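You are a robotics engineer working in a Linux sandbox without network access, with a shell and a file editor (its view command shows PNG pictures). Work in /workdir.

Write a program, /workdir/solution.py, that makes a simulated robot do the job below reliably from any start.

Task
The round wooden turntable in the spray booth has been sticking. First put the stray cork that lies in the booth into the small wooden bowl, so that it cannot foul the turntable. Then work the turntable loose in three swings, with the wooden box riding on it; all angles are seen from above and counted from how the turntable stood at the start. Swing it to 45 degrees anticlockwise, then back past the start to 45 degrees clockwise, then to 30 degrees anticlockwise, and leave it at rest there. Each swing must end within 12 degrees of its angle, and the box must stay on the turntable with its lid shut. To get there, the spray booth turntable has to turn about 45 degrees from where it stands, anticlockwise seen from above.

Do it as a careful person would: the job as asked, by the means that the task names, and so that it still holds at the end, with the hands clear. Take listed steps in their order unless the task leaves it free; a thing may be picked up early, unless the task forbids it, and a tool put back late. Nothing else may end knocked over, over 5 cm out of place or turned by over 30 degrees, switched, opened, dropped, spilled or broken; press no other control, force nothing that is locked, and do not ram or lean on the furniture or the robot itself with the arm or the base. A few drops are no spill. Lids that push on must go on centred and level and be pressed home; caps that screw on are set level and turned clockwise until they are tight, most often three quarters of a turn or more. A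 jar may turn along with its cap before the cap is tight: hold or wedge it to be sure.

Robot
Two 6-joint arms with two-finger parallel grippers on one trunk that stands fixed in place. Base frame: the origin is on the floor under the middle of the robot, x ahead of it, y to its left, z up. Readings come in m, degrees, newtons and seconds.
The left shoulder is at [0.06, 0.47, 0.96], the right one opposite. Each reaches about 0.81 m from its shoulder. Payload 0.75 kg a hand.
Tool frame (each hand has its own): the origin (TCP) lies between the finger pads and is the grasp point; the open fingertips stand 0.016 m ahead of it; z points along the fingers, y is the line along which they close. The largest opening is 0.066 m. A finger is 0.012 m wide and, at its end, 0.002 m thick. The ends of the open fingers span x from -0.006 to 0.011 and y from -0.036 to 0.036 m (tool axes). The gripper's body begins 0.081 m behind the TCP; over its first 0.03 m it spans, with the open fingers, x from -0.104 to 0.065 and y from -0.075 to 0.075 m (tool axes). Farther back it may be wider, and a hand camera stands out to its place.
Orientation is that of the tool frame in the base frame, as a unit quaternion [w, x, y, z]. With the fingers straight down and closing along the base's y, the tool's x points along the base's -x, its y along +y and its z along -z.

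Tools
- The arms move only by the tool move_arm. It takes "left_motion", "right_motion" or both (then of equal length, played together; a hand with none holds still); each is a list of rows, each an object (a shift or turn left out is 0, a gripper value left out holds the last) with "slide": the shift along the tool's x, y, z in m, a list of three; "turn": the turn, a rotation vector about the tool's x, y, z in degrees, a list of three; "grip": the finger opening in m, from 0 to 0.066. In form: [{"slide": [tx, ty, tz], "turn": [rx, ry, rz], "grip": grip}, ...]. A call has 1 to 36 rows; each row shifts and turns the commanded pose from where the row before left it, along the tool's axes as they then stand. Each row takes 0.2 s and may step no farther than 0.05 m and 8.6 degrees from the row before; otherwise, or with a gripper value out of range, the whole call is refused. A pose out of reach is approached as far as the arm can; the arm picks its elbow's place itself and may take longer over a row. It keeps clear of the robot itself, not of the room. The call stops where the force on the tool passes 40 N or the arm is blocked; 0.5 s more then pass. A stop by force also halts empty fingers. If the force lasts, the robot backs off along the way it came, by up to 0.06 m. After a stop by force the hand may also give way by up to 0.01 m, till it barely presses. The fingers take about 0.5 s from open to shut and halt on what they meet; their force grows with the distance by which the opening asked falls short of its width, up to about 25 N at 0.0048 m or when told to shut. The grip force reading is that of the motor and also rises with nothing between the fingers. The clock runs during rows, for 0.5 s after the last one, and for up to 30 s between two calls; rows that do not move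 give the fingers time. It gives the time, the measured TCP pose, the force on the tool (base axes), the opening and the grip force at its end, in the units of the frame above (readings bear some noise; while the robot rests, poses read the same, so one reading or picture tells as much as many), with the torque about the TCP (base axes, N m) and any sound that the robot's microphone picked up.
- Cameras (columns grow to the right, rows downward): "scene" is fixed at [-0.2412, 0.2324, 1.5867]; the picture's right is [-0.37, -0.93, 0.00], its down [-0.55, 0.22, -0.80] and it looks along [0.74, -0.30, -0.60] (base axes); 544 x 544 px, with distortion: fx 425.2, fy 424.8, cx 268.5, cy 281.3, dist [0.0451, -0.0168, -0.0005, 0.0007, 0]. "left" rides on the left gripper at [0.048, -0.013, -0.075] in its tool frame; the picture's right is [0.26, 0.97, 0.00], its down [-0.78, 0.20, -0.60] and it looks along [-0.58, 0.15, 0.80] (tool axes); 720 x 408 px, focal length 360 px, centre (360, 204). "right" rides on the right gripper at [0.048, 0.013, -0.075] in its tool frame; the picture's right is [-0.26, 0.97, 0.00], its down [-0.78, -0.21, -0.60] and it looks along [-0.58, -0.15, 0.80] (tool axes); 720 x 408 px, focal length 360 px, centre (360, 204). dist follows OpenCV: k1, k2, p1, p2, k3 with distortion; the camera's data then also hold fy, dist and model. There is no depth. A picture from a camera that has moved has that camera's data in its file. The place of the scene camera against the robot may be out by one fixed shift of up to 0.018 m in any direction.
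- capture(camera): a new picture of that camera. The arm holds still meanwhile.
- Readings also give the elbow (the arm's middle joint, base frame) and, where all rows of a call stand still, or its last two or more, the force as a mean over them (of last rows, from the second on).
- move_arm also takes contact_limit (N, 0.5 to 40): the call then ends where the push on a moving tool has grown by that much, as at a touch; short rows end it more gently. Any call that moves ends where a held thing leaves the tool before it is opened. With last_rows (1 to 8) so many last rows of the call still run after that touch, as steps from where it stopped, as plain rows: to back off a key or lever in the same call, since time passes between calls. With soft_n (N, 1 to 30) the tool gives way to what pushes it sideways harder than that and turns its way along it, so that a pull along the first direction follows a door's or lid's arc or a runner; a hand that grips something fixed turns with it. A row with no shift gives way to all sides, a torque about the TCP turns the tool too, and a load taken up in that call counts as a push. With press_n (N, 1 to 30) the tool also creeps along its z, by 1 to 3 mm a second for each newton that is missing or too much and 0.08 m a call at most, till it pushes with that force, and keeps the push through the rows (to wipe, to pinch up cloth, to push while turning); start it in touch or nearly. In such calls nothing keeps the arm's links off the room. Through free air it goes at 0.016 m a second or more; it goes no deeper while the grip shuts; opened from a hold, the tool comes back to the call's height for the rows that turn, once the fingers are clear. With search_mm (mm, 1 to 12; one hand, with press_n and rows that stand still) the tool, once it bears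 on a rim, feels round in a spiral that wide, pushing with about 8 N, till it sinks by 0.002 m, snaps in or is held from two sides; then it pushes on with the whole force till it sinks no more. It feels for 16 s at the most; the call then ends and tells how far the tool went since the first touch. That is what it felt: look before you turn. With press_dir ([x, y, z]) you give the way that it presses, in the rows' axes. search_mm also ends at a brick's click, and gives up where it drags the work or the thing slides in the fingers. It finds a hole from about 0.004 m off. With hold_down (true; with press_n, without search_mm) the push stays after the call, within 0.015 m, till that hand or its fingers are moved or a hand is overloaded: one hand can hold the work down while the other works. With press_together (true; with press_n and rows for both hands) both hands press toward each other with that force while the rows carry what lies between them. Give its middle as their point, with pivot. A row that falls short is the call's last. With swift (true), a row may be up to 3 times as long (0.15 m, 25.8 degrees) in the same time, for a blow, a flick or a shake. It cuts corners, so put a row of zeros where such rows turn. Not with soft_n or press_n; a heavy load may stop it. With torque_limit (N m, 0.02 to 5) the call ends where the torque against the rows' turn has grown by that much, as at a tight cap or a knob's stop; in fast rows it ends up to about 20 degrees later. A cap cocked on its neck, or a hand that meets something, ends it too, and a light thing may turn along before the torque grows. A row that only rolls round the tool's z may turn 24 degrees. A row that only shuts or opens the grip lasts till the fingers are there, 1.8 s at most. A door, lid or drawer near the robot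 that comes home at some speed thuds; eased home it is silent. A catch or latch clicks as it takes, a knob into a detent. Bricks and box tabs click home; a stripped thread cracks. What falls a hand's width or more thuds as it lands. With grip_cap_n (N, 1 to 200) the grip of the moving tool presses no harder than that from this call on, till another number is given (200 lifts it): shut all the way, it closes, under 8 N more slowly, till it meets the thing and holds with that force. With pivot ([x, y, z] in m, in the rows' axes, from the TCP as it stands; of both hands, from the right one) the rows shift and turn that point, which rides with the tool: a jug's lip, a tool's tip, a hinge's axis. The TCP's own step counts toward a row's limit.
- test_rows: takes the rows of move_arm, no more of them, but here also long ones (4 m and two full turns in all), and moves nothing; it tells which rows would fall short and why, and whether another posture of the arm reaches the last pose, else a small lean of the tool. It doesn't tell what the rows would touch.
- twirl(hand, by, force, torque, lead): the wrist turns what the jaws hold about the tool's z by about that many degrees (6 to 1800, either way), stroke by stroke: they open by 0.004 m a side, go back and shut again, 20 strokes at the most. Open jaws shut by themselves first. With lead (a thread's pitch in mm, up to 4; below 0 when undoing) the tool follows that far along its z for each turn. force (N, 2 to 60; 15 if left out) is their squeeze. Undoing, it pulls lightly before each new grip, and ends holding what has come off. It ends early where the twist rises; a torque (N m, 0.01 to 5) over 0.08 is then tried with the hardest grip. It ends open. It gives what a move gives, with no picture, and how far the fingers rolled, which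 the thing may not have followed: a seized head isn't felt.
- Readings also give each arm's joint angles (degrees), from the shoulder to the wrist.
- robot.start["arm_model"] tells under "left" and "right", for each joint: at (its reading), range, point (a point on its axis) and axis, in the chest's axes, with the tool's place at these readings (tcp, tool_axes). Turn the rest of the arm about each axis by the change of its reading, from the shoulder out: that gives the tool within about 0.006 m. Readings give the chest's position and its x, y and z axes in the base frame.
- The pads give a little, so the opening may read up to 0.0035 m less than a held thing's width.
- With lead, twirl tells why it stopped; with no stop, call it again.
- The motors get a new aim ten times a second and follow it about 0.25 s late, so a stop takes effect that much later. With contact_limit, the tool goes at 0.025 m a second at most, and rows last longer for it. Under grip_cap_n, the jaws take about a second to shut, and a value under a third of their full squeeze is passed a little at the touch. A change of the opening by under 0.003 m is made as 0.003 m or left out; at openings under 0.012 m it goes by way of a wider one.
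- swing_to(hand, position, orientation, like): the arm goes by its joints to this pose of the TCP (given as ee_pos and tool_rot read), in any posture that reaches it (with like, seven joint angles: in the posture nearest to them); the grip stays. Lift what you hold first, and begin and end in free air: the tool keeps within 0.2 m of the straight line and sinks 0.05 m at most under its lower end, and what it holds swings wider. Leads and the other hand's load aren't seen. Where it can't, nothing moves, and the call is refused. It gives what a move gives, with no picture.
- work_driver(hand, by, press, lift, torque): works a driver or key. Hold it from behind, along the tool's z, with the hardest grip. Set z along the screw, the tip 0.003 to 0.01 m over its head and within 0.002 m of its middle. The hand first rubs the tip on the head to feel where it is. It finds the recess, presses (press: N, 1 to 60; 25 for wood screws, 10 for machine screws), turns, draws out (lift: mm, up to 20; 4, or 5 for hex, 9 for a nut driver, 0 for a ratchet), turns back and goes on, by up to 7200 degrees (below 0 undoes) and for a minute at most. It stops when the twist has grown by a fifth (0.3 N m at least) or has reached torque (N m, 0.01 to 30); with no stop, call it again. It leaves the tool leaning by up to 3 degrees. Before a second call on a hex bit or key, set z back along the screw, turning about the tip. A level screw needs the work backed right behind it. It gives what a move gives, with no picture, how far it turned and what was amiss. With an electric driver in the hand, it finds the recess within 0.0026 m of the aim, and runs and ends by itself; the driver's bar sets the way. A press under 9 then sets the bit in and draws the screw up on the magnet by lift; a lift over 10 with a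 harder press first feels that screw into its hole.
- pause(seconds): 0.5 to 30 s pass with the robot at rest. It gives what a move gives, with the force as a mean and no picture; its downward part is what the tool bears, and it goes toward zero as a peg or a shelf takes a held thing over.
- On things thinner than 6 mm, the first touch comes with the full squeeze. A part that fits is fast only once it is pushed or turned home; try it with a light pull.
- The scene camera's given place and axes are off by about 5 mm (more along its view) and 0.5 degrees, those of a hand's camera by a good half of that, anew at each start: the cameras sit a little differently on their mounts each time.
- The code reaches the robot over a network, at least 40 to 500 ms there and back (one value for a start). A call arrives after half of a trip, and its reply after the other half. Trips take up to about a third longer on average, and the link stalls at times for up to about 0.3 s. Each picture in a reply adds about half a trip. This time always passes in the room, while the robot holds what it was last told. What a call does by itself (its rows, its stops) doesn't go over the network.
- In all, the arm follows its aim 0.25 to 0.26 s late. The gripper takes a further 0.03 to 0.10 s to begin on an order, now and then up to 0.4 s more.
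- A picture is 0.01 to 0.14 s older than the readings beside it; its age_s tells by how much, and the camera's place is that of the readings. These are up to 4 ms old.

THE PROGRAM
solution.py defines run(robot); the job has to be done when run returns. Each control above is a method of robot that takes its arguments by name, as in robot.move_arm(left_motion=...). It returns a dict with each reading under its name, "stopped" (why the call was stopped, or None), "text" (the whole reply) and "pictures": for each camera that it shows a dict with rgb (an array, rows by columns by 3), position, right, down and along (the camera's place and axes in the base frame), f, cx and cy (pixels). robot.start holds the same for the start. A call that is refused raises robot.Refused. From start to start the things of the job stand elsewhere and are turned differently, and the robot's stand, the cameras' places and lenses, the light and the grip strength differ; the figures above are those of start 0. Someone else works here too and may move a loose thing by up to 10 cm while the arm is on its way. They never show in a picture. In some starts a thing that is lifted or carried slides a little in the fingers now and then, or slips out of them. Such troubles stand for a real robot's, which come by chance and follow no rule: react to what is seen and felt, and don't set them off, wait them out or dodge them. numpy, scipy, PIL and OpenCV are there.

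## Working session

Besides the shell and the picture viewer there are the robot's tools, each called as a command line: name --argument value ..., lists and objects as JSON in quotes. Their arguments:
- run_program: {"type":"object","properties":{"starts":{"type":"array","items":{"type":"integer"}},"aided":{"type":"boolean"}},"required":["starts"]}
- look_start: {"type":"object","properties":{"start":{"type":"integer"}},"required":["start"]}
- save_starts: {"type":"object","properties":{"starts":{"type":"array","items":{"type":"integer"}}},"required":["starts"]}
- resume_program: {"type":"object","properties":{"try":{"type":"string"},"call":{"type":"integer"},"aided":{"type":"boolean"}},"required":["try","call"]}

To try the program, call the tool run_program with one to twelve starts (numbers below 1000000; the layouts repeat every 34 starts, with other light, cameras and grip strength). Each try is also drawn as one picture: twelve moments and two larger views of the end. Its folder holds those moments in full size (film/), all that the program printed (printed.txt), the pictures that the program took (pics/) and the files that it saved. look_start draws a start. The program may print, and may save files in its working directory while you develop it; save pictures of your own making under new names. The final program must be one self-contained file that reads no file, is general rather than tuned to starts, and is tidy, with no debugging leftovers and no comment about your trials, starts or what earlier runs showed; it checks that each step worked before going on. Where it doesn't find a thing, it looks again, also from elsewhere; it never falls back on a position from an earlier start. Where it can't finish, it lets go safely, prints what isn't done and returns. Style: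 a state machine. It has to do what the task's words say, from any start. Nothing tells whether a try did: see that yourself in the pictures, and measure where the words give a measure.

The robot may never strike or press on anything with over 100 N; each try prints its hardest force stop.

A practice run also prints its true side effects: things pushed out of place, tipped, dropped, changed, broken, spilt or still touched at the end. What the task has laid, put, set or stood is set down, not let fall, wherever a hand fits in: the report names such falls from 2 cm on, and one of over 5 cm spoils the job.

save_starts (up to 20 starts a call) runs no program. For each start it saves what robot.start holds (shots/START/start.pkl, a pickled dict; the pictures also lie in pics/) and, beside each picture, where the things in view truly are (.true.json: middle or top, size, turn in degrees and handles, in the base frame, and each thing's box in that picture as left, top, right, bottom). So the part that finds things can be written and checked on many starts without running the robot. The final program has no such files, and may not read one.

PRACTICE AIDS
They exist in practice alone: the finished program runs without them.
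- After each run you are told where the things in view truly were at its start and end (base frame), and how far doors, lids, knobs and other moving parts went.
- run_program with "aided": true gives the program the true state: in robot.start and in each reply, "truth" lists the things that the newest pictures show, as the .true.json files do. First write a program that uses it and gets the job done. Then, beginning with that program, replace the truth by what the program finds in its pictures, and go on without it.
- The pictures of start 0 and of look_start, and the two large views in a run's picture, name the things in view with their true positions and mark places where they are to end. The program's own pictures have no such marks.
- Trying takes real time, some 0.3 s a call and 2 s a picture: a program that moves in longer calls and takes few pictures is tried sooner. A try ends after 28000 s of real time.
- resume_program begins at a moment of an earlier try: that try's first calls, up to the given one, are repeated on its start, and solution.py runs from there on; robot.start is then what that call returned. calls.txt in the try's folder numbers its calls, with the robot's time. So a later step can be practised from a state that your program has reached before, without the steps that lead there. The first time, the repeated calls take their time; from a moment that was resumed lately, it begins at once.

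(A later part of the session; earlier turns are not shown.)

```bash
cd /workdir/dev && ls && cat build.sh && cat devtail.py && wc -l p1_vision.py p2_arm.py p3_job.py
```

```text
a.py
a1.py
a2.py
a3.py
a4.py
a5.py
a6.py
base.py
build.sh
c1.py
cal.pkl
corks.pkl
devtail.py
discs.pkl
e1.py
e2.py
e3.py
ed.py
f1.py
final_v1.py
floor.pkl
g1.py
g2.py
holds.pkl
hp.py
hq.py
hs.py
hs2.py
hs3.py
hs4.pkl
hs4.py
hs5.pkl
hs5.py
hs6.pkl
hs6.py
hs7.pkl
hs7.py
hs8.py
hv.py
hv2.py
hv3.py
k1.py
k10.py
k11.py
k12.py
k13.py
k2.py
k3.py
k4.py
k5.py
k6.py
k7.py
k8.py
k9.py
kin.py
lib.py
m1.py
m2.py
m3.py
m4.py
m5.py
m6.py
m7.py
p1_vision.py
p1_vision.v2
p2_arm.py
p2_arm.v1
p2_arm.v2
p3_job.py
p3_job.v1
p3_job.v2
res.pkl
sol.py
t1.py
tr.sh
util.py
v1.py
v1b.py
v2.py
v3.py
v4.py
v5.py
v6.py
v7.py
#!/bin/bash
cd /workdir/dev
cat p1_vision.py p2_arm.py p3_job.py > sol.py
if [ "$1" = final ]; then cp sol.py ../solution.py; else cat sol.py devtail.py > ../solution.py; fi
python3 -c "import ast;ast.parse(open('/workdir/solution.py').read()); import sol; print('ok')"


DROP = 0
FAKE_BOWL = 0
_run = run
def run(robot):
    import pickle, io, contextlib, traceback, time
    log = [('start', robot.start)]; truth = {}; out = io.StringIO()
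    class Spy:
        start, Refused = robot.start, robot.Refused
        def __getattr__(s, name):
            def call(**k):
                r = getattr(robot, name)(**k)
                st = [f.name for f in traceback.extract_stack() if f.name not in ('call','run','g','move','<module>','play','_run_code','_run_module_as_main')]
                tag = ('cap ' if name == 'capture' else 'move ') + '/'.join(st)
                log.append((tag, {**r, 'args': k}))
                if name == 'capture':
                    for t in r.get('truth', []): truth[t['name']] = t
                    g = lambda n, k: truth.get(n, {}).get(k)
                    print(len(log)-1, tag, '| cork', g('bottle cork', 'centre'), g('bottle cork', 'tilt'), 'bowl', g('nut bowl', 'centre'), 'tt', g('spray booth turntable', 'now'))
                else:
                    print(len(log)-1, tag, r['left_ee_pos'], 'F', r['left_contact_force'], r['left_finger_gap'], r['stopped'] or '', 't', r['clock'])
                return r
            return call
    _move = Arm.move
    def move(self, *goals, **k):
        a = self.pose.position
        try: _move(self, *goals, **k)
        finally: print('#   err', (1000*(self.pose.position-goals[-1].position)).round(1), 'of', round(1000*np.linalg.norm(a-goals[-1].position)), 'lean %.0f spare %.3f' % (lean_of(self.pose), self.posture(self.pose)[0]))
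    Arm.move = move
    _carry = Job.carry_to; dropped = []
    def carry_to(self, point, lean):
        if DROP and len(dropped) < DROP:
            dropped.append(1); here = self.arm.pose
            mid = at_height(here.position + (point-here.position)*np.random.default_rng(int(1e4*here.position[0])).uniform(0.0, 0.35), 0.95)
            self.arm.move(self.arm.shifted(at_height(here.position, 0.95)))
            self.arm.move(self.arm.pose_at(mid, lean_of(here)+58, veer=np.random.default_rng(int(1e4*here.position[1]**2)).uniform(-25, 25)))
            self.arm.grip(0.05); self.arm.grip(0); print('forced drop')
            return False
        return _carry(self, point, lean)
    Job.carry_to = carry_to
    _take = Job.take_cork; faked = []
    def take_cork(self):
        nxt = _take(self)
        if FAKE_BOWL and self.hold is not None and not faked:
            faked.append(1); rng = np.random.default_rng(int(1e4*self.cork[0]))
            for _ in range(200):
                p = self.booth.bowl + rng.uniform(0.06, 0.1)*level(rng.uniform(0, 360))
                if apart(p, self.booth.disc) > 0.23 and self.booth.inside(p, 0.06) and apart(p, self.arm.shoulder) < 0.76: break
            print('fake bowl offset', (p-self.booth.bowl).round(3)); self.booth.bowl = p
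        return nxt
    Job.take_cork = take_cork
    def spy(cls, name, show):
        f = getattr(cls, name)
        def g(self, *a, **k):
            r = f(self, *a, **k); print('#', name, show(self, r)); return r
        g.__name__ = name; setattr(cls, name, g)
    spy(Job, 'note_cork', lambda s, r: (r, s.cork, s.cork_heading, 'tool', s.arm.pose.rotation.T@(s.cork-s.arm.pose.position) if r else 0))
    spy(Job, 'plan_grasp', lambda s, r: (r, round(s.booth.clearance(s.grasp_pose(r), r.opening), 3), round(floor_clearance(s.grasp_pose(r), r.opening), 3)))
    spy(Job, 'see_bowl', lambda s, r: (r, s.booth.bowl))
    spy(Job, 'see_bowl_holding', lambda s, r: ((r[1], None if r[0] is None else round(apart(r[0], s.booth.bowl), 3)), s.booth.bowl if r[0] is None else r[0], s.hold.middle))
    spy(Job, 'plan_release', lambda s, r: (r.position, round(lean_of(r)), 'drop', round(r.position[2]-s.cork_bottom(r.rotation)-(s.booth.bowl[2]-0.03), 3)))
    spy(Job, 'see_box', lambda s, r: (r, 'arc', s.arc, 'disc', s.booth.disc))
    np.set_printoptions(precision=4, suppress=True, legacy='1.25')
    try:
        with contextlib.redirect_stdout(out):
            _run(Spy())
    finally:
        open('trace.txt', 'w').write(out.getvalue())
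        pickle.dump(log, open('log.pkl', 'wb'))
        print('\n'.join(l[:150] for l in out.getvalue().splitlines() if not l[:1].isdigit() and not l.startswith('#')))
  397 p1_vision.py
  255 p2_arm.py
  624 p3_job.py
 1276 total
```

```bash
cd /workdir/dev && cat p1_vision.py
```

```text
"""Put the cork into the bowl, then work the spray booth turntable loose in three swings.

The left hand does the job. It finds things by fitting their known outlines to its pictures, so
that close work is measured from the hand itself. It turns the disc with its shut fingertips
pressed on the top near the rim, and reads the angle off the box that rides on it.
"""
from collections import Counter, namedtuple
from functools import cached_property

import cv2
import numpy as np
from scipy.ndimage import gaussian_filter1d, map_coordinates
from scipy.spatial.transform import Rotation

SWINGS = (45.0, -45.0, 30.0)
SWING_LIMIT = 12.0

# Sizes of the booth and its things (m). Heights are in the base frame.
FLOOR = 0.872
BOOTH_FRONT, BOOTH_BACK, BOOTH_SIDE = 0.30, 0.30, 0.385  # from the turntable's axis
DISC_RADIUS, DISC_UNDER, DISC_TOP = 0.16, 0.900, 0.918
BOX_SIZE, BOX_RADIUS = np.array([0.102, 0.132, 0.083]), 0.085
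BOWL_RADIUS, BOWL_HEIGHT, BOWL_BASE = 0.0575, 0.037, 0.007
CORK_HEIGHT = 0.030
UP = np.array([0.0, 0.0, 1.0])


# ---------------------------------------------------------------- geometry

def turn(axis, degrees):
    return Rotation.from_euler(axis, degrees, degrees=True).as_matrix()


def level(degrees):
    """The level unit vector that points this way."""
    return np.array([np.cos(np.radians(degrees)), np.sin(np.radians(degrees)), 0.0])


def bearing(vector):
    return np.degrees(np.arctan2(vector[1], vector[0]))


def apart(a, b):
    """Distance as seen from above."""
    return np.linalg.norm((np.asarray(a) - b)[..., :2], axis=-1)


def at_height(point, z):
    return np.array([point[0], point[1], z])


def wrap(degrees, period):
    return (degrees + period / 2) % period - period / 2


def lathe(profile, sides):
    """Points on a round body, given as (radius, height) pairs."""
    ring = np.array([level(a) for a in np.arange(sides) * 360 / sides])
    return np.vstack([radius * ring + height * UP for radius, height in profile])


def grid(*ranges):
    return np.stack(np.meshgrid(*ranges, indexing="ij"), -1).reshape(-1, len(ranges))


def span(half, step):
    count = int(round(half / step))
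    return np.arange(-count, count + 1) * step


# A shape's points are given from its reference place, which rests at the given height.
# Its load is the room taken by what rides on it and may hide its outline. Where its flank lies
# in shade, only colour tells its outline. The top of an uneven thing may have any of its slopes.
Shape = namedtuple("Shape", "points height radius load shaded slopes", defaults=[None, False, (0.0,)])
DISC = Shape(lathe([(DISC_RADIUS, 0), (DISC_RADIUS, DISC_UNDER - DISC_TOP)], 48),
             DISC_TOP, DISC_RADIUS, lathe([(BOX_RADIUS, 0), (BOX_RADIUS, BOX_SIZE[2])], 12), shaded=True)
DISC_FACE = DISC._replace(points=lathe([(DISC_RADIUS, 0)], 48), shaded=False)
BOWL = Shape(lathe([(BOWL_RADIUS, 0), (0.0545, -0.012), (0.047, -0.026), (0.033, -BOWL_HEIGHT)], 24),
             FLOOR + BOWL_HEIGHT, BOWL_RADIUS, slopes=span(0.18, 0.06))
CORK = Shape(lathe([(0.0158, -CORK_HEIGHT / 2), (0.0127, CORK_HEIGHT / 2)], 16),
             FLOOR + CORK_HEIGHT / 2, 0.018)
BOX_CORNERS = np.array([(-1, -1, 0), (-1, 1, 0), (1, 1, 0), (1, -1, 0)]) * BOX_SIZE / 2

# A shut finger as the camera sees it, in the tool frame: the corners of its tip, then of its base.
FINGER = np.array([(-0.0037, 0, 0.016), (0.0065, 0.0016, 0.016), (0.0065, 0, 0.016),
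                   (-0.0161, 0, -0.06), (0.0232, 0.0292, -0.06), (0.0232, 0, -0.06)])
OPEN = 0.066


def finger_corners(gap):
    return [(FINGER + (0, gap / 2, 0)) * (1, side, 1) for side in (-1, 1)]


# ---------------------------------------------------------------- seeing

class View:
    """A picture with its camera, a map of how wooden each pixel looks, and what is hidden."""

    def __init__(self, picture):
        self.origin = np.array(picture["position"], float)
        self.axes = np.array([picture[name] for name in ("right", "down", "along")], float)
        self.focal = np.array([picture["f"], picture.get("fy", picture["f"])])
        self.centre = np.array([picture["cx"], picture["cy"]])
        self.radial = np.array(picture.get("dist", (0.0, 0.0)), float)[:2]
        self.rgb = np.asarray(picture["rgb"], np.float32)
        red, green, blue = np.moveaxis(cv2.GaussianBlur(self.rgb, (0, 0), 1.0), 2, 0)
        # The booth is grey, so the cooler pixels tell the camera's colour cast.
        cast = np.percentile(((red + 3) / (blue + 3))[red >= np.percentile(red, 40)], 15)
        self.wood = (red - min(cast, 1.25) * blue) / (red + 90)
        self.light = np.log(red + 40)
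        self.bright_wood = red - min(cast, 1.25) * blue + 0.15 * red
        self.hue = cv2.GaussianBlur((red - green) / (np.maximum(red - blue, 0) + 5), (0, 0), 1.5)
        self.hidden = np.zeros(red.shape, np.uint8)

    def hide(self, points, margin):
        """Blank out a convex body and this many pixels round it."""
        points = points[self.depth(points) > 0.012]
        if len(points) > 2:
            hull = [cv2.convexHull(np.clip(self.project(points), -5000, 5000).astype(np.int32))]
            cv2.fillPoly(self.hidden, hull, 1)
            cv2.polylines(self.hidden, hull, True, 1, 2 * margin)

    def slopes(self, blur):
        """The gradients of brightness and of woodenness."""
        layers = [cv2.GaussianBlur(layer, (0, 0), blur) * blur / 8 for layer in (0.25 * self.light, self.wood)]
        return [(cv2.Sobel(layer, -1, 1, 0), cv2.Sobel(layer, -1, 0, 1)) for layer in layers]

    @cached_property
    def colour_slopes(self):
        """The finest gradients of brightness and of two colour ratios."""
        red, green, blue = np.moveaxis(np.log(cv2.GaussianBlur(self.rgb, (0, 0), 0.8) + 25), 2, 0)
        return [(cv2.Sobel(layer, -1, 1, 0) / 8, cv2.Sobel(layer, -1, 0, 1) / 8)
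                for layer in (red, 4 * (red - green), 2 * (red - blue))]

    def depth(self, points):
        return (points - self.origin) @ self.axes[2]

    def project(self, points):
        local = (points - self.origin) @ self.axes.T
        flat = local[..., :2] / np.maximum(local[..., 2:], 0.01)
        square = np.minimum((flat ** 2).sum(-1, keepdims=True), 1.5)
        return flat * (1 + square * (self.radial[0] + square * self.radial[1])) * self.focal + self.centre

    def sample(self, image, pixels):
        return map_coordinates(image, [pixels[..., 1], pixels[..., 0]], order=1, mode="nearest")

    def shows(self, pixels):
        rows, columns = self.hidden.shape
        x, y = np.moveaxis(np.round(pixels).astype(int), -1, 0)
        inside = (x > 1) & (x < columns - 2) & (y > 1) & (y < rows - 2)
        return inside & (self.hidden[np.clip(y, 0, rows - 1), np.clip(x, 0, columns - 1)] == 0)

    def scale(self, places):
        """Pixels to a metre at these places."""
        return self.focal[0] / np.maximum(self.depth(places), 0.03)

    def outline(self, shape, places, count):
        """For a convex shape at each place: pixels round its silhouette, their outward normals,
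        and which of them its load leaves free."""
        normals = lathe([(1, 0)], 2 * count)[:, :2]
        rays = normals[::2]
        corners = self.project(places[:, None] + shape.points)
        middle = corners.mean(1, keepdims=True)
        support = ((corners - middle) @ normals.T).max(1)
        lengths = support[:, None] / np.maximum(rays @ normals.T, 1e-6)
        pixels = middle + lengths.min(2)[..., None] * rays
        free = np.ones(pixels.shape[:2], bool)
        if shape.load is not None:
            load = (self.project(places[:, None] + shape.load) @ rays.T).max(1, keepdims=True)
            free = (pixels @ rays.T > load).any(2)
        return pixels, normals[lengths.argmin(2)], free

    def on_level(self, place, height):
        """Where the line of sight to a place meets a known height."""
        ray = place - self.origin
        return self.origin + ray * (height - self.origin[2]) / ray[2]

    def grounded(self, place, height):
        """The place at a known height, by range and bearing, which a nodding camera leaves true."""
        ray = place - self.origin
        reach = np.sqrt(max(ray @ ray - (height - self.origin[2]) ** 2, 1e-6))
        return at_height(self.origin + reach * level(bearing(ray)), height)

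    def straighten(self, place, height):
        """Nod the camera till this place lies at its known height; gives the place then."""
        true = self.grounded(place, height)
        nod = Rotation.align_vectors([true - self.origin], [place - self.origin])[0]
        self.axes = self.axes @ nod.as_matrix().T
        return true


def outline_match(view, shape, places, width, count=24):
    """For each place, how much of the visible outline has wood within and none without, and how
    much of the outline is visible. The two sides are compared this far (m) from the outline."""
    pixels, normals, free = view.outline(shape, places, count)
    offset = normals * np.maximum(width * view.scale(places), 2.0)[:, None, None]
    visible = free & view.shows(pixels - offset) & view.shows(pixels + offset)
    within, without = view.sample(view.wood, pixels - offset), view.sample(view.wood, pixels + offset)
    contrast = np.clip((within - without) / (0.025 + 0.3 * np.maximum(within, 0)), 0, 1)
    contrast *= np.clip((within - 0.04) / 0.04, 0, 1)
    return (contrast * visible).sum(1) / np.maximum(visible.sum(1), 1), visible.mean(1)


def fit_outline(view, shape, place, width, height_doubt):
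    """Shift a body till its outline lies on the picture's edges, looked for within width (m)."""
    start = place = np.array(place, float)
    probes = np.vstack([np.zeros(3), 0.001 * np.eye(3)])
    layer = view.wood if shape.shaded else view.bright_wood
    for narrowing in (1.0, 1.0, 0.6, 0.6, 0.35, 0.35):
        pixels, normals, free = view.outline(shape, place + probes, 64)
        slopes = np.einsum("kij,ij->ik", pixels[1:] - pixels[0], normals[0]) / 0.001
        half = int(np.clip(narrowing * width * view.scale(place), 3, 40))
        steps = np.arange(-half, half + 1.0)
        lines = pixels[0][:, None] + steps[:, None] * normals[0][:, None]
        fall = -gaussian_filter1d(view.sample(layer, lines), 1.0, order=1, mode="nearest")
        fall = np.maximum(fall, 0) * view.shows(lines)
        strength = fall.max(1) * (free[0] & view.shows(pixels[0]))
        peak = (fall * (1 - 0.5 * (steps / half) ** 2)).argmax(1)
        close = fall * (np.abs(steps - steps[peak][:, None]) <= 1)
        misses = (close @ steps) / (close.sum(1) + 1e-9)
        trust = np.minimum(strength / (np.percentile(strength, 85) + 1e-9), 1) ** 2
        prior = np.diag(1 / np.array([0.05, 0.05, height_doubt]))
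        shift = np.zeros(3)
        for _ in range(4):
            weight = np.sqrt(trust / (1 + ((misses - slopes @ shift) / (0.3 * half)) ** 2)) / 4
            shift = np.linalg.lstsq(np.vstack([slopes * weight[:, None], prior]),
                                    np.r_[misses * weight, prior @ (start - place)], rcond=None)[0]
        place = place + shift
    return place


def polish(view, shape, place, width, steps=5, deep=0.8):
    """Shift a near body till its outline lies on the sharpest edges of brightness or colour. The
    outline may move by width (m), and grow or shrink by the part of that given as deep.
    Gives the place and how sharp the edges are (0 to 1)."""
    for half in (width, width / 4):
        ray = place - view.origin
        across = np.cross(view.axes[1], ray) / np.linalg.norm(np.cross(view.axes[1], ray))
        ways = np.array([across, np.cross(ray, across) / np.linalg.norm(ray), deep * ray / shape.radius])
        places = place + grid(*[span(half, half / steps)] * 3) @ ways
        pixels, normals, _ = view.outline(shape, places, 48)
        rises = [view.sample(dx, pixels) * normals[..., 0] + view.sample(dy, pixels) * normals[..., 1]
                 for dx, dy in view.colour_slopes]
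        sharpness = np.where(view.shows(pixels), np.tanh(np.linalg.norm(rises, axis=0) / 0.08), 0.6).mean(1)
        place = places[sharpness.argmax()]
    return place, sharpness.max()


def track(view, shape, near):
    """Find a near body again by its sharp edges, which shade and reflections leave; or None."""
    fits = [polish(view, shape, near + shift, 0.006) for shift in grid(span(0.011, 0.011), span(0.011, 0.011), [0.0])]
    place, sharpness = max(fits, key=lambda fit: fit[1])
    (match,), (visible,) = outline_match(view, shape, place[None], 0.002, 48)
    return place if sharpness > 0.72 and match > 0.45 and visible > 0.5 else None


def sloping_forms(shape, heading):
    """The shape with its top at each of its slopes across this heading, and its foot level."""
    heights = shape.points[:, 2]
    rises = (shape.points @ level(heading + 90)) * (heights - heights.min()) / np.ptp(heights)
    return [shape._replace(points=shape.points + np.outer(slope * rises, UP), slopes=(0.0,))
            for slope in shape.slopes]


Sighting = namedtuple("Sighting", "place shape match visible")


def find(view, shape, near, within, allowed=None, least_visible=0.4):
    """Look for a thing within this distance of a place. Gives where it seems to be, or None."""
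    step = np.clip(shape.radius / 9, 0.004, 0.012)
    # A camera that points a few degrees off makes far things seem too high or too low.
    doubt = 0.004 + 0.06 * apart(near, view.origin)
    rises = span(doubt, 0.012) if shape.radius > 0.03 else [0.0]
    places = grid(span(within, step), span(within, step), rises) + at_height(near, shape.height)
    keep = (apart(places, near) <= within) & (view.depth(places) > 0.05)
    if allowed is not None:
        keep &= allowed(places)
    places = places[keep]
    rough = view.project(places[:, None] + 0.6 * shape.points[::7])
    wooden = (view.sample(view.wood, rough) > 0.07) & view.shows(rough)
    places = places[wooden.mean(1) > least_visible / 2]
    if not len(places):
        return None
    parts = [outline_match(view, shape, part, step)
             for part in np.array_split(places, len(places) // 2000 + 1)]
    match, visible = np.concatenate(parts, axis=1)
    merit = (match - 0.4) * visible * (visible > 0.8 * least_visible)
    sightings = []
    for _ in range(4):
        if merit.max() < 0.06:
            break
        seed = places[merit.argmax()]
        merit[apart(places, seed) < 0.5 * shape.radius] = 0
        for form in sloping_forms(shape, bearing(seed - view.origin)):
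            place = fit_outline(view, form, seed, 1.5 * step, doubt)
            (fits,), (shown,) = outline_match(view, form, place[None], 0.5 * step, 48)
            if fits > 0.6 and shown >= least_visible and abs(place[2] - shape.height) < 0.012 + 2 * doubt:
                sightings.append(Sighting(place, form, fits, shown))
    return max(sightings, key=lambda seen: (seen.match - 0.4) * seen.visible, default=None)


def shows_both_flanks(view, seen):
    """Whether the visible outline goes over half way round, so that its size tells its distance."""
    (pixels,), (normals,), _ = view.outline(seen.shape, seen.place[None], 48)
    ways = np.sort([bearing(normal) for normal in normals[view.shows(pixels)]])
    return np.diff(ways, append=ways[0] + 360).max() < 175


def cork_shape(heading):
    """The cork upright, or on its side with its axis along this heading."""
    if heading is None:
        return CORK
    return CORK._replace(points=CORK.points @ (turn("z", heading) @ turn("y", 96)).T)


def cork_attitude(view, place):
    """The place and heading (None if upright) at which the cork's outline fits best."""
    fits = {}
    for heading in (None, *range(0, 360, 20)):
        shape = cork_shape(heading)
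        fits[heading] = polish(view, shape, fit_outline(view, shape, place, 0.005, 0.01), 0.002, steps=2)
    heading = max(fits, key=lambda way: fits[way][1] + 0.03 * (way is None))
    return polish(view, cork_shape(heading), fits[heading][0], 0.0025)[0], heading


def cork_match_in_bowl(view, bowl):
    """How clearly something of the cork's shape and redder hue shows within the bowl (0 to 1)."""
    shifts = grid(span(0.028, 0.002), span(0.028, 0.002), [0.0])
    middle = bowl + (BOWL_BASE + CORK_HEIGHT / 2 - BOWL_HEIGHT) * UP
    pixels, normals, _ = view.outline(CORK, middle + shifts[apart(shifts, 0) < 0.028], 32)
    offset = normals * 0.004 * view.scale(middle)
    within, without = view.sample(view.hue, pixels - offset), view.sample(view.hue, pixels + offset)
    return np.percentile(np.clip((within - without) / 0.06, 0, 1), 30, axis=1).max()


def edge_match(view, slopes, edges, shifts, contrast):
    """How well straight edges, given by their ends, lie on the picture's, for each shift."""
    points = edges[:, :1] + np.linspace(0.1, 0.9, 7)[:, None] * (edges[:, 1:] - edges[:, :1])
    pixels = view.project(points + shifts[:, None, None])
    tangent = pixels[:, :, -1:] - pixels[:, :, :1]
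    tangent /= np.linalg.norm(tangent, axis=-1, keepdims=True)
    across = [view.sample(dx, pixels) * tangent[..., 1] - view.sample(dy, pixels) * tangent[..., 0]
              for dx, dy in slopes]
    return (np.tanh(np.linalg.norm(across, axis=0) / contrast) * view.shows(pixels)).mean((1, 2))


class Mount:
    """How far the camera sits off its given place on the hand, learnt from the open fingertips."""

    SHIFTS = grid(span(0.011, 0.001), span(0.008, 0.001), span(0.011, 0.001))

    def __init__(self):
        self.scores = -30 * (self.SHIFTS ** 2).sum(1)
        self.pictures = 0

    def learn(self, view, pose):
        edges = np.array([edge for corners in finger_corners(OPEN) for edge in (
            corners[[0, 2]], *((corners[k], 0.6 * corners[k] + 0.4 * corners[k + 3]) for k in (0, 1)))])
        edges = edges @ pose.rotation.T + pose.position
        self.scores += edge_match(view, view.slopes(1.2), edges, -self.SHIFTS @ pose.rotation.T, 0.02)
        self.pictures += 1

    @property
    def shift(self):
        return self.SHIFTS[self.scores.argmax()]


def box_edges(view, place, yaw):
    """The ends of the box's edges that show from this camera, the lid's four first."""
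    corners, rise = BOX_CORNERS @ turn("z", yaw).T + place, BOX_SIZE[2] * UP
    sides = np.stack([corners, np.roll(corners, -1, 0)], axis=1)
    facing = ((view.origin - sides.mean(1)) * (sides.mean(1) - place)).sum(1) > 0
    uprights = np.stack([corners, corners + rise], axis=1)[facing != np.roll(facing, 1)]
    return np.vstack([sides + rise, sides[facing], uprights])


BoxSighting = namedtuple("BoxSighting", "place yaw match")


def find_box(view, disc, within):
    """The box on the disc: its place and its yaw, which repeats every half turn; or None."""
    def refit(box, yaws, across, rises, blur, lid_only=False):
        slopes, shifts = view.slopes(blur), grid(across, across, rises)
        count, contrast = (4, 0.02) if lid_only else (None, 0.012)
        scores = np.array([edge_match(view, slopes, box_edges(view, box.place, box.yaw + yaw)[:count],
                                      shifts, contrast) for yaw in yaws])
        i, j = np.unravel_index(scores.argmax(), scores.shape)
        return BoxSighting(box.place + shifts[j], box.yaw + yaws[i], scores.max())

    box = refit(BoxSighting(disc, 0.0, 0.0), span(90, 5), span(within, 0.007), [0.0], 2.5)
    box = refit(box, span(7, 1), span(0.008, 0.002), [0.0], 1.2)
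    if box.match < 0.4:
        return None
    # The lid's edges are the sharpest, so they have the last word on the yaw.
    lid = refit(box, span(5, 1), span(0.006, 0.002), span(0.009, 0.003), 1.6, lid_only=True)
    lid = refit(lid, span(2, 0.25), span(0.002, 0.0005), span(0.003, 0.003), 1.0, lid_only=True)
    return box._replace(yaw=lid.yaw)
```

```bash
cd /workdir/dev && cat p2_arm.py
```

```text
# ---------------------------------------------------------------- moving

Pose = namedtuple("Pose", "position rotation")
FINGERS_DOWN = np.diag([-1.0, 1.0, -1.0])
# A nearly stretched arm reads its friction as a great force, so this much reach (m) is kept spare.
AMPLE_SPARE, EASY_SPARE, LEAST_SPARE = 0.07, 0.03, 0.018

# Friction leaves each joint this far (degrees) behind its aim, when it falls and when it rises.
LAG_FALLING = np.radians([-0.2, -1.6, -0.5, -0.15, -0.6, -0.2])
LAG_RISING = np.radians([0.2, 0.4, 0.6, 0.15, 0.1, 0.2])


class Stopped(Exception):
    """The robot ended a move early."""


def lean_of(pose):
    """How far the fingers lean from straight down (degrees)."""
    return np.degrees(np.arccos(np.clip(-pose.rotation[2, 2], -1, 1)))


def subdivide(poses, step, degrees=7.5):
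    path = [poses[0]]
    for a, b in zip(poses, poses[1:]):
        shift, spin = b.position - a.position, Rotation.from_matrix(a.rotation.T @ b.rotation).as_rotvec()
        count = int(max(np.linalg.norm(shift) / step, np.degrees(np.linalg.norm(spin)) / degrees)) + 1
        for part in np.arange(1, count + 1) / count:
            path.append(Pose(a.position + part * shift,
                             a.rotation @ Rotation.from_rotvec(part * spin).as_matrix()))
    return path


def rows_along(path):
    return [{"slide": (a.rotation.T @ (b.position - a.position)).tolist(),
             "turn": Rotation.from_matrix(a.rotation.T @ b.rotation).as_rotvec(degrees=True).tolist()}
            for a, b in zip(path, path[1:])]


class Arm:
    """One arm: what it can reach, and moves that allow for the friction of its joints."""

    def __init__(self, robot, side):
        self.robot, self.side, self.reading = robot, side, robot.start
        model = robot.start["arm_model"][side]
        chest, frame = np.array(robot.start["chest position"]), np.array(robot.start["chest axes"])
        self.joints = [i for i, (low, high) in enumerate(model["range"]) if high > low]
        self.rest = np.radians(model["at"])[self.joints]
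        self.pivots = np.array(model["point"])[self.joints] @ frame + chest
        self.axes = np.array(model["axis"])[self.joints] @ frame
        self.tool = Pose(np.array(model["tcp"]) @ frame + chest,
                         Rotation.from_matrix((np.array(model["tool_axes"]) @ frame).T).as_matrix())
        self.shoulder, elbow, wrist = self.pivots[[1, 2, 4]]
        self.upper, self.fore = np.linalg.norm(elbow - self.shoulder), np.linalg.norm(wrist - elbow)
        self.hand = np.linalg.norm(self.tool.position - wrist)
        self.lag = np.zeros(6)

    @property
    def pose(self):
        w, x, y, z = self.reading[self.side + "_tool_rot"]
        return Pose(np.array(self.reading[self.side + "_ee_pos"], float),
                    Rotation.from_quat([x, y, z, w]).as_matrix())

    @property
    def gap(self):
        return self.reading[self.side + "_finger_gap"]

    def heading(self, point):
        return bearing(point - self.shoulder)

    def posture(self, pose):
        """How far the arm is from being stretched out (m), and the wrist's bend (degrees)."""
        wrist = pose.position - self.hand * pose.rotation[:, 2] - self.shoulder
        length = np.linalg.norm(wrist)
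        inner = np.arccos(min((self.fore ** 2 + length ** 2 - self.upper ** 2) / (2 * self.fore * length), 1))
        slope = np.arcsin(wrist[2] / length) - inner
        forearm = np.cos(slope) * level(bearing(wrist)) + np.sin(slope) * UP
        bend = np.degrees(np.arccos(np.clip(forearm @ pose.rotation[:, 2], -1, 1)))
        return self.upper + self.fore - length, bend

    def leaning(self, point, lean, veer=0.0, roll=0.0):
        """The rotation with the fingers leaning away from the shoulder, or veering from that way."""
        return (turn("z", self.heading(point) + veer) @ turn("y", -lean) @ FINGERS_DOWN
                @ turn("z", -roll))

    def pose_at(self, point, lean, veer=0.0, roll=0.0):
        """A pose at this point that leans as told, or as much more as it takes to get there."""
        for lean in np.arange(lean, max(lean + 1, 72)):
            pose = Pose(np.array(point, float), self.leaning(point, lean, veer, roll))
            if self.posture(pose)[0] > (EASY_SPARE if lean < 50 else LEAST_SPARE):
                break
        return pose

    def eased(self, pose, spare):
        """This pose, leaning further from the shoulder till so much reach is spare."""
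        nod = Rotation.from_rotvec(level(self.heading(pose.position) - 90), degrees=True).as_matrix()
        for _ in range(30):
            if self.posture(pose)[0] > spare:
                break
            pose = Pose(pose.position, nod @ pose.rotation)
        return pose

    def shifted(self, point):
        """The present pose moved to this point, leaning further if that would stretch the arm."""
        spare = np.clip(self.posture(self.pose)[0] + 0.002, LEAST_SPARE, AMPLE_SPARE)
        return self.eased(Pose(np.array(point, float), self.pose.rotation), spare)

    def forward(self, angles):
        """The tool's pose at these joint angles, and the Jacobian there."""
        rotation, shift, pivots, axes = np.eye(3), np.zeros(3), [], []
        for axis, pivot, angle in zip(self.axes, self.pivots, angles - self.rest):
            pivots.append(rotation @ pivot + shift)
            axes.append(rotation @ axis)
            rotation = rotation @ Rotation.from_rotvec(angle * axis).as_matrix()
            shift = pivots[-1] - rotation @ pivot
        position = rotation @ self.tool.position + shift
        jacobian = np.hstack([np.cross(axes, position - np.array(pivots)), axes]).T
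        return Pose(position, rotation @ self.tool.rotation), jacobian

    def solve(self, pose, angles):
        for _ in range(8):
            now, jacobian = self.forward(angles)
            miss = np.r_[pose.position - now.position,
                         Rotation.from_matrix(pose.rotation @ now.rotation.T).as_rotvec()]
            angles = angles + np.linalg.solve(jacobian.T @ jacobian + 2e-4 * np.eye(6), jacobian.T @ miss)
        return angles, jacobian

    def aim(self, pose, jacobian):
        lead = jacobian @ self.lag
        return Pose(pose.position + lead[:3], Rotation.from_rotvec(lead[3:]).as_matrix() @ pose.rotation)

    def play(self, rows, **options):
        for first in range(0, len(rows), 36):
            self.reading = self.robot.move_arm(**{self.side + "_motion": rows[first:first + 36]}, **options)
            if self.reading["stopped"]:
                self.lag = (LAG_FALLING + LAG_RISING) / 2
                raise Stopped(self.reading["stopped"])

    def move(self, *goals, step=0.04, share=1.0):
        """Go through these poses in straight lines, each joint aiming ahead by its lag.
        A joint that turns back is given this share of the change in its lag."""
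        path = subdivide([self.pose, *goals], step)
        if min(self.posture(pose)[0] for pose in path) < 0.06:
            path = subdivide([self.pose, *goals], min(step, 0.02))
        angles = np.radians(self.reading[self.side + "_joint angles"])[self.joints]
        angles, jacobian = self.solve(path[0], angles)
        aims = [self.aim(path[0], jacobian)]
        least, most = (self.lag + share * (end - self.lag) for end in (LAG_FALLING, LAG_RISING))
        for before, pose in zip(path, path[1:]):
            ahead, next_jacobian = self.solve(pose, angles)
            self.lag = np.clip(self.lag + 8 * (ahead - angles), least, most)
            if len(aims) == 1:
                aims.append(self.aim(before, jacobian))
            angles, jacobian = ahead, next_jacobian
            aims.append(self.aim(pose, jacobian))
        self.play(rows_along(subdivide(aims, 0.049, 8.4)))

    def settle(self, goal, within, step=0.02):
        """Go to a pose and correct till the readings are this near (m). Tells whether they are."""
        miss = np.linalg.norm(self.pose.position - goal.position)
        for _ in range(4):
            if miss < within:
                break
            self.move(goal, step=step, share=1.0 if miss > 0.02 else 0.6)
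            before, miss = miss, np.linalg.norm(self.pose.position - goal.position)
            if miss > max(0.012, before / 2):
                break  # something is in the way
        return miss < 2 * within

    def grip(self, gap, force=200):
        self.play([{"grip": float(np.clip(gap, 0, OPEN))}], grip_cap_n=force)

    def press_along(self, force, poses=(), still_rows=0):
        """Press straight down while standing still or going through these poses."""
        rows = [{}] * still_rows + rows_along(subdivide([self.pose, *poses], 0.04))
        self.lag = LAG_RISING.copy()
        self.play(rows, press_n=force, press_dir=(self.pose.rotation.T @ -UP).tolist())


# ---------------------------------------------------------------- keeping clear

def finger_points(gap):
    """Points on the fingers' edges in the tool frame; the fingers flare towards their base."""
    z = np.arange(0.016, -0.082, -0.004)
    front = np.interp(-z, [-0.016, 0.038, 0.050, 0.081], [0.011, 0.022, 0.031, 0.035])
    outer = gap / 2 + np.interp(-z, [-0.016, 0.050], [0.003, 0.030])
    return np.vstack([np.c_[x, side * y, z] for x in (front, 0.005 - front)
                      for y in (outer, np.full(len(z), gap / 2)) for side in (-1, 1)])


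BODY_POINTS = np.vstack([
    grid(span(0.035, 0.035), span(0.075, 0.025), [-0.081, -0.111]),  # the rail
    grid([-0.104, -0.07], span(0.03, 0.03), [-0.081, -0.111]),  # the bracket
    grid([0.035, 0.065], [-0.028, 0.002], [-0.066, -0.09]),  # the camera
    lathe([(0.05, z) for z in (-0.14, -0.18, -0.22)], 8)])  # the wrist


def hand_points(pose, gap):
    return np.vstack([BODY_POINTS, finger_points(gap)]) @ pose.rotation.T + pose.position


def floor_clearance(pose, gap):
    """The hand's height over the floor; its body's place is less sure than its fingertips'."""
    heights = hand_points(pose, gap)[:, 2] - FLOOR
    return min(heights[:len(BODY_POINTS)].min() - 0.006, heights.min())


def post_distance(points, centre, radius, top):
    """Distance from an upright cylinder, below 0 within it."""
    out = np.stack([apart(points, centre) - radius, points[:, 2] - top])
    return np.linalg.norm(np.maximum(out, 0), axis=0) + np.minimum(out.max(0), 0)


def box_distance(points, box):
    return post_distance(points, box, BOX_RADIUS, DISC_TOP + BOX_SIZE[2]) - 0.005


def bowl_distance(points, bowl):
    """Distance from the bowl's wall."""
    height = points[:, 2] - bowl[2]
    radius = np.interp(height, [-0.030, -0.022, -0.012, 0], [0.035, 0.045, 0.051, 0.055])
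    return np.hypot(apart(points, bowl) - radius, np.maximum(height, 0)) - 0.003


class Booth:
    """What is known of the booth. The spray can stands somewhere in its back right quarter."""

    def __init__(self):
        self.disc = self.box = self.bowl = None

    def inside(self, places, margin):
        x, y = np.moveaxis((places - self.disc)[..., :2], -1, 0)
        return (x > margin - BOOTH_FRONT) & (x < BOOTH_BACK) & (np.abs(y) < BOOTH_SIDE - margin)

    def clearance(self, pose, gap):
        """The least distance of the hand from the walls and from what stands on the floor."""
        points = hand_points(pose, gap)
        x, y, z = (points - at_height(self.disc, FLOOR)).T
        distances = [np.maximum(BOOTH_SIDE - np.abs(y), -BOOTH_FRONT - x).min() - 0.005,
                     np.max([0.11 - x, y + 0.12, z - 0.2], axis=0).min() + 0.01,
                     post_distance(points, self.disc, DISC_RADIUS, DISC_TOP).min()]
        if self.box is not None:
            distances.append(box_distance(points, self.box.place).min())
        if self.bowl is not None:
            distances.append(bowl_distance(points, self.bowl).min())
        return min(distances)

    def way_round(self, start, end):
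        """Points from start to end that keep off the turntable."""
        points = np.linspace(start, end, int(apart(start, end) / 0.04) + 2)[1:]
        for point in points[:-1]:
            short = DISC_RADIUS + 0.04 - apart(point, self.disc)
            point += max(short, 0) * level(bearing(point - self.disc))
        return points
```

```bash
cd /workdir/dev && sed -n 1,330p p3_job.py
```

```text
# ---------------------------------------------------------------- the job

SAFE_HEIGHT = 1.055  # the fingertips pass over the box
CARRY_HEIGHT = BOWL.height + 0.014  # of the held cork's lowest point
# In the tool frame: where the cork is pinched, and how far short of that the hand stops to look.
PINCH, STAND_OFFS = np.array([0, 0, 0.008]), ((-0.02, 0, 0.075), (-0.005, 0, 0.04))
TOUCH_GRIP, HOLD_GRIP = 5, 15
# Where the bowl shows past the held cork: how far short of it the hand is, and its lean.
BOWL_LOOKS = ((0.058, 40), (0.09, 50), (0.02, 38), (0.14, 50))
RELEASE_OPENING = 0.009  # more would put the flared fingers on the bowl's rim
PRESS_RADIUS, PRESS_LEAN, PRESS_FORCE = 0.132, 25, 8
SWING_LEAD = 2.5  # degrees by which the disc trails the fingertips
TOUCH_HEIGHT = DISC_TOP + 0.019  # of the TCP, with the shut fingertips on the disc
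# The gap between the fingers lies to the left of the way that the hand points.
LOOK_ROLL = -11
# Places to survey from: heading and distance from the shoulder, height, lean, roll.
SURVEY = [(-20, 0.29, 1.17, 0, 0), (-40, 0.29, 1.17, 0, 0), (-56, 0.29, 1.15, 0, 0), (0, 0.28, 1.15, 0, 5),
          (-30, 0.42, 1.17, 5, 0), (-38, 0.42, 1.13, 5, -22), (-8, 0.42, 1.15, 5, 15)]

Grasp = namedtuple("Grasp", "lean veer roll opening")
# The held cork's points and middle in the tool frame, and the pose in which it was taken.
Hold = namedtuple("Hold", "points middle taken")


class Job:
    """The state machine. Each state is a method that gives the next one, or None at the end."""

    VISITS = 8  # to one state, within one step of the job

    def __init__(self, robot):
        self.robot, self.arm, self.booth = robot, Arm(robot, "left"), Booth()
        self.mount, self.visits = Mount(), Counter()
        self.cork = None  # where it was last seen
        self.cork_heading = None  # the way of its axis, when it lies on its side
        self.bowl_shape = BOWL  # with the slope of its rim, once that has been seen
        self.bowl_from_afar = None  # where the fixed camera last showed it
        self.grasp, self.failed_grasps, self.hold = None, [], None
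        self.released = False  # whether it was last let go within the bowl
        self.cork_done = False
        self.angle = 0.0  # of the turntable, when it was last measured
        self.arc = 0.0  # how far the fingertips have gone round on it since
        self.swings_left = list(SWINGS)
        self.faults = []

    def run(self):
        state = self.clear_the_way
        while state is not None:
            name = state.__name__
            self.visits[name] += 1
            try:
                state = state() if self.visits[name] <= self.VISITS else self.give_up(f"'{name}' kept failing")
            except (Stopped, self.robot.Refused) as why:
                print(f"'{name}' was stopped: {why}")
                state = self.after_stop(state)

    # ---- travelling and looking

    def holding(self):
        return self.hold is not None and 0.018 < self.arm.gap < 0.045

    def picture(self):
        view, pose = View(self.robot.capture(camera="left")["pictures"]["left"]), self.arm.pose
        if self.mount.pictures < 4 and self.arm.gap > OPEN - 0.001:
            self.mount.learn(view, pose)
        view.origin += pose.rotation @ self.mount.shift
        return view

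    def hide_fingers(self, view):
        for corners in finger_corners(self.arm.gap):
            view.hide(corners @ self.arm.pose.rotation.T + self.arm.pose.position, 10)
        return view

    def look(self):
        return self.hide_fingers(self.picture())

    def look_from_afar(self):
        return View(self.robot.capture(camera="scene")["pictures"]["scene"])

    def open_hand(self):
        if self.arm.gap < OPEN - 0.003:
            self.arm.grip(OPEN)

    def rise(self):
        """Lift the hand straight out from among the things, then on till it is above them."""
        here = self.arm.pose
        if here.position[2] < SAFE_HEIGHT - 0.025:
            clear = self.arm.shifted(at_height(here.position, max(here.position[2], BOWL.height + 0.05)))
            above = at_height(here.position, SAFE_HEIGHT + 0.005)
            above -= 0.6 * max(apart(above, self.arm.shoulder) - 0.6, 0) * level(self.arm.heading(above))
            self.arm.move(clear, self.arm.shifted(above), step=0.03)

    def travel(self, goal, within=0.012):
        """Take the empty hand to a pose, over the top of whatever lies between."""
        here = self.arm.pose
        direct = False
        if self.booth.box is not None:
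            rooms = [self.booth.clearance(pose, self.arm.gap) for pose in subdivide([here, goal], 0.02)]
            direct = min(rooms) > np.clip(rooms[-1] - 0.002, 0.015, 0.03)
        if not direct or (apart(here.position, goal.position) > 0.06 and here.position[2] < 0.97):
            self.rise()
            if goal.position[2] < SAFE_HEIGHT:
                self.arm.move(self.arm.eased(Pose(at_height(goal.position, SAFE_HEIGHT), goal.rotation), EASY_SPARE))
        self.arm.move(goal, step=0.03)
        self.arm.settle(goal, within)

    def look_at(self, place, back, height, lean):
        """A picture of a place from this far before it, in the gap between the fingers."""
        point = at_height(place - back * level(self.arm.heading(place)), height)
        pose = self.arm.pose_at(point, lean, veer=LOOK_ROLL)
        while self.booth.clearance(pose, OPEN) < 0.025 and point[2] < SAFE_HEIGHT + 0.03:
            point = point + 0.015 * UP
            pose = self.arm.pose_at(point, lean, veer=LOOK_ROLL)
        self.travel(pose, 0.02)
        self.open_hand()
        return self.look()

    def survey(self, heading):
        """Pictures of the booth from one place after another, beginning near this heading."""
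        for way, distance, height, lean, roll in sorted(SURVEY, key=lambda s: (s[1] > 0.3, abs(s[0] - heading))):
            point = at_height(self.arm.shoulder + distance * level(way), height)
            self.travel(self.arm.pose_at(point, lean, roll=LOOK_ROLL + roll), 0.03)
            self.open_hand()
            yield self.look()
        yield self.look_from_afar()

    def hide_known(self, view, shape, place):
        """Blank out a known thing where it shows in this picture."""
        doubt = 0.01 + 0.08 * apart(place, view.origin)
        seen = find(view, shape, place, doubt, least_visible=0.2)
        points = shape.points if shape.load is None else np.vstack([shape.points, shape.load])
        view.hide(points + (seen.place if seen else place), 3)

    def find_on_floor(self, view, shape, near, within, least_visible):
        margin = shape.radius - 0.03

        def allowed(places):
            return self.booth.inside(places, margin) & (apart(places, self.booth.disc) > DISC_RADIUS + margin)

        self.hide_known(view, DISC, self.booth.disc)
        if shape is CORK:
            self.hide_known(view, BOWL, self.booth.bowl)
        return find(view, shape, near, within, allowed, least_visible)

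    def ranged(self, place, height):
        """A seen place brought to its known height; its distance from the hand is the sure part."""
        hand = self.arm.pose.position
        reach = np.sqrt(max(np.sum((place - hand) ** 2) - (height - hand[2]) ** 2, 1e-6))
        return at_height(hand + reach * level(bearing(place - hand)), height)

    def see_bowl(self, guess, back=0.12, height=1.01):
        """Look at the bowl from near by and note its place.
        Tells whether the cork shows in it; gives None if the bowl is not there."""
        for _ in range(3):
            view = self.look_at(guess, back, height, 15)
            seen = self.find_on_floor(view, BOWL, guess, 0.12, 0.35)
            if seen is None:
                return None
            place = self.ranged(seen.place, BOWL.height)
            moved, guess = apart(place, guess), place
            if moved < 0.03 and seen.visible > 0.6:
                break
        self.booth.bowl, self.bowl_shape = guess, seen.shape
        return bool(cork_match_in_bowl(view, seen.place) > 0.45)

    def see_cork(self, guess):
        """Look at the cork from near by and note how it lies. Tells whether it is there."""
        for _ in range(3):
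            view = self.look_at(guess, 0.09, 0.99, 15)
            if not self.note_cork(view, guess):
                return False
            self.cork = self.ranged(self.cork, CORK.height)
            moved, guess = apart(self.cork, guess), self.cork
            if moved < 0.03:
                break
        return True

    def note_cork(self, view, near):
        """Note the cork's place and how it lies. Tells whether it shows in this picture."""
        seen = self.find_on_floor(view, CORK, near, 0.11, 0.5)
        if seen is None or apart(seen.place, near) > 0.025:
            place = track(view, cork_shape(self.cork_heading), near)
            if place is not None:
                self.cork = place
                return True
        if seen is not None:
            self.cork, self.cork_heading = cork_attitude(view, seen.place)
        return seen is not None

    def see_box(self):
        """The box's place and yaw, from the same spot each time if it shows from there; or None."""
        for back, height in ((0.30, 1.19), (0.26, 1.15), (0.34, 1.17)):
            view = self.look_at(self.booth.disc, back, height, 5)
            seen = find(view, DISC, self.booth.disc, 0.06, least_visible=0.3)
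            if seen is None:
                continue
            place = view.straighten(seen.place, DISC_TOP)
            box = find_box(view, place, 0.021)
            if box is None or box.match < 0.65:
                box = find_box(view, place, 0.105)
            if box is not None:
                return box._replace(place=box.place - place + self.booth.disc)
        return None

    # ---- states: getting ready

    def clear_the_way(self):
        """Draw the idle right hand out of the booth's mouth."""
        right = Arm(self.robot, "right")
        right.play([{}])
        here = right.pose.position
        if here[1] > -0.28:
            back, aside = np.array([0.17, here[1] - 0.03, 1.15]), np.array([0.17, -0.3, 1.15])
            right.move(right.pose_at(back, 0, roll=-30), right.pose_at(aside, 0))
        return self.find_disc

    def find_disc(self):
        for view in self.survey((-20, -38, -5)[(self.visits["find_disc"] - 1) % 3]):
            seen = find(view, DISC, self.arm.shoulder + 0.63 * level(-18), 0.25, least_visible=0.35)
            if seen is not None:
                self.booth.disc = view.grounded(seen.place, DISC_TOP)
                return self.centre_disc
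        return self.give_up("the turntable was not found")

    def centre_disc(self):
        """Pin the axis down by its distance from the hand at two places near the rim."""
        hands, places = [], []
        for side, radius in ((-35, 0.21), (35, 0.21), (-20, 0.25), (20, 0.25), (0, 0.28)):
            self.travel(self.arm.pose_at(self.rim_point(side, radius, SAFE_HEIGHT), 10, roll=LOOK_ROLL + side))
            self.open_hand()
            view = self.look()
            seen = find(view, DISC, self.booth.disc, 0.07, least_visible=0.2)
            if seen is not None:
                face = fit_outline(view, DISC_FACE, at_height(seen.place, DISC_TOP), 0.008, 0.002)
                hands.append(self.arm.pose.position)
                places.append(self.ranged(face, DISC_TOP))
            if len(places) == 2:
                break
        else:
            return self.find_disc
        centre = np.mean(places, axis=0)
        ways = np.array([level(bearing(centre - hand)) for hand in hands])
        misses = [apart(place, hand) - apart(centre, hand) for place, hand in zip(places, hands)]
        self.booth.disc = centre + np.linalg.solve(ways.T @ ways + np.eye(3), ways.T @ misses)
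        return self.note_box

    def note_box(self):
        """See where the box stands; the turntable's angle is counted from its first yaw."""
        if not self.update_angle():
            return self.find_disc
        return self.swing if self.cork_done else self.find_bowl

    # ---- states: the cork

    def find_bowl(self):
        self.booth.bowl = None
        for view in self.survey(-42):
            seen = self.find_on_floor(view, BOWL, self.booth.disc, 0.5, 0.5)
            filled = None if seen is None else self.see_bowl(view.grounded(seen.place, BOWL.height))
            if filled is not None:
                return self.cork_is_in if filled and self.visits["find_cork"] else self.find_cork
        return self.give_up("the bowl was not found")

    def find_cork(self):
        for view in self.survey(-38 if self.cork is None else self.arm.heading(self.cork)):
            seen = self.find_on_floor(view, CORK, self.booth.disc, 0.5, 0.55)
            if seen is not None and self.see_cork(at_height(seen.place, CORK.height)):
                return self.reach_for_cork
        if self.released:
            print("The cork does not show clearly in the bowl, but it was let go there and lies nowhere else.")
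            return self.cork_is_in
        return self.find_bowl if self.visits["find_cork"] < 4 else self.give_up("the cork was not found")

    def grasp_pose(self, grasp, stand_off=(0, 0, 0)):
        """The pose that has the cork's upper half between the fingertips, or this far short of it."""
        rotation = self.arm.leaning(self.cork, grasp.lean, grasp.veer, grasp.roll)
        height = np.clip(self.cork[2], CORK.height - 0.007, CORK.height + 0.01)
        above = 0.003 if self.cork_heading is None else 0.001
        return Pose(at_height(self.cork, height + above) - rotation @ (PINCH + stand_off), rotation)

    def plan_grasp(self):
        """The grasp that keeps clearest, with a lean near the one needed over the bowl."""
        wanted = min(lean_of(self.arm.pose_at(self.booth.bowl, 20)), 38)

        def awkwardness(grasp):
            pose = self.grasp_pose(grasp)
            spare, bend = self.arm.posture(pose)
            askew = 0
            if self.cork_heading is not None:
                askew = abs(wrap(bearing(pose.rotation[:, 1]) - self.cork_heading, 90))
            return (8000 * max(0.006 - floor_clearance(pose, grasp.opening), 0) + 2 * max(25 - bend, 0)
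                    + 8000 * max(LEAST_SPARE - spare, 0) + 300 * max(EASY_SPARE - spare, 0)
                    + 0.3 * abs(grasp.lean - wanted) + 0.2 * abs(grasp.veer) + 0.2 * abs(grasp.roll)
                    + 0.5 * askew + 700 * (OPEN - grasp.opening))

        def risk(grasp):
            room = min(self.booth.clearance(self.grasp_pose(grasp, stand_off), grasp.opening)
                       for stand_off in (*STAND_OFFS, (0, 0, 0)))
            tried = sum(abs(grasp.roll - other.roll) < 20 and abs(grasp.lean - other.lean) < 10
                        for other in self.failed_grasps)
            return 3000 * max(0.02 - room, 0) + 9000 * max(0.007 - room, 0) + 15 * tried

        grasps = map(Grasp._make, grid(np.arange(6, 61, 4), span(30, 15), span(105, 15), [OPEN, 0.052]))
        best, least = None, np.inf
        for cost, grasp in sorted((awkwardness(grasp), grasp) for grasp in grasps):
            if cost > least:
                break
            cost += risk(grasp)
            if cost < least:
                best, least = grasp, cost
        return best

    def cork_stays(self):
        """Look at the cork again. Tells whether it is still about where it was."""
        guess = self.cork
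        return self.note_cork(self.look(), guess) and apart(self.cork, guess) < 0.025

    def bowl_stays(self):
        """Tells whether the bowl is still about where it was, as far as the fixed camera shows it."""
        view = self.look_from_afar()
        seen = self.find_on_floor(view, BOWL, self.booth.bowl, 0.14, 0.5)
        if seen is None:
            return True
        known = [place for place in (self.booth.bowl, self.bowl_from_afar) if place is not None]
        self.bowl_from_afar = view.on_level(seen.place, BOWL.height)
        return apart(known, self.bowl_from_afar).min() < 0.04

    def reach_for_cork(self):
        """Close in on the cork, looking again at it and at the bowl at each stage."""
```

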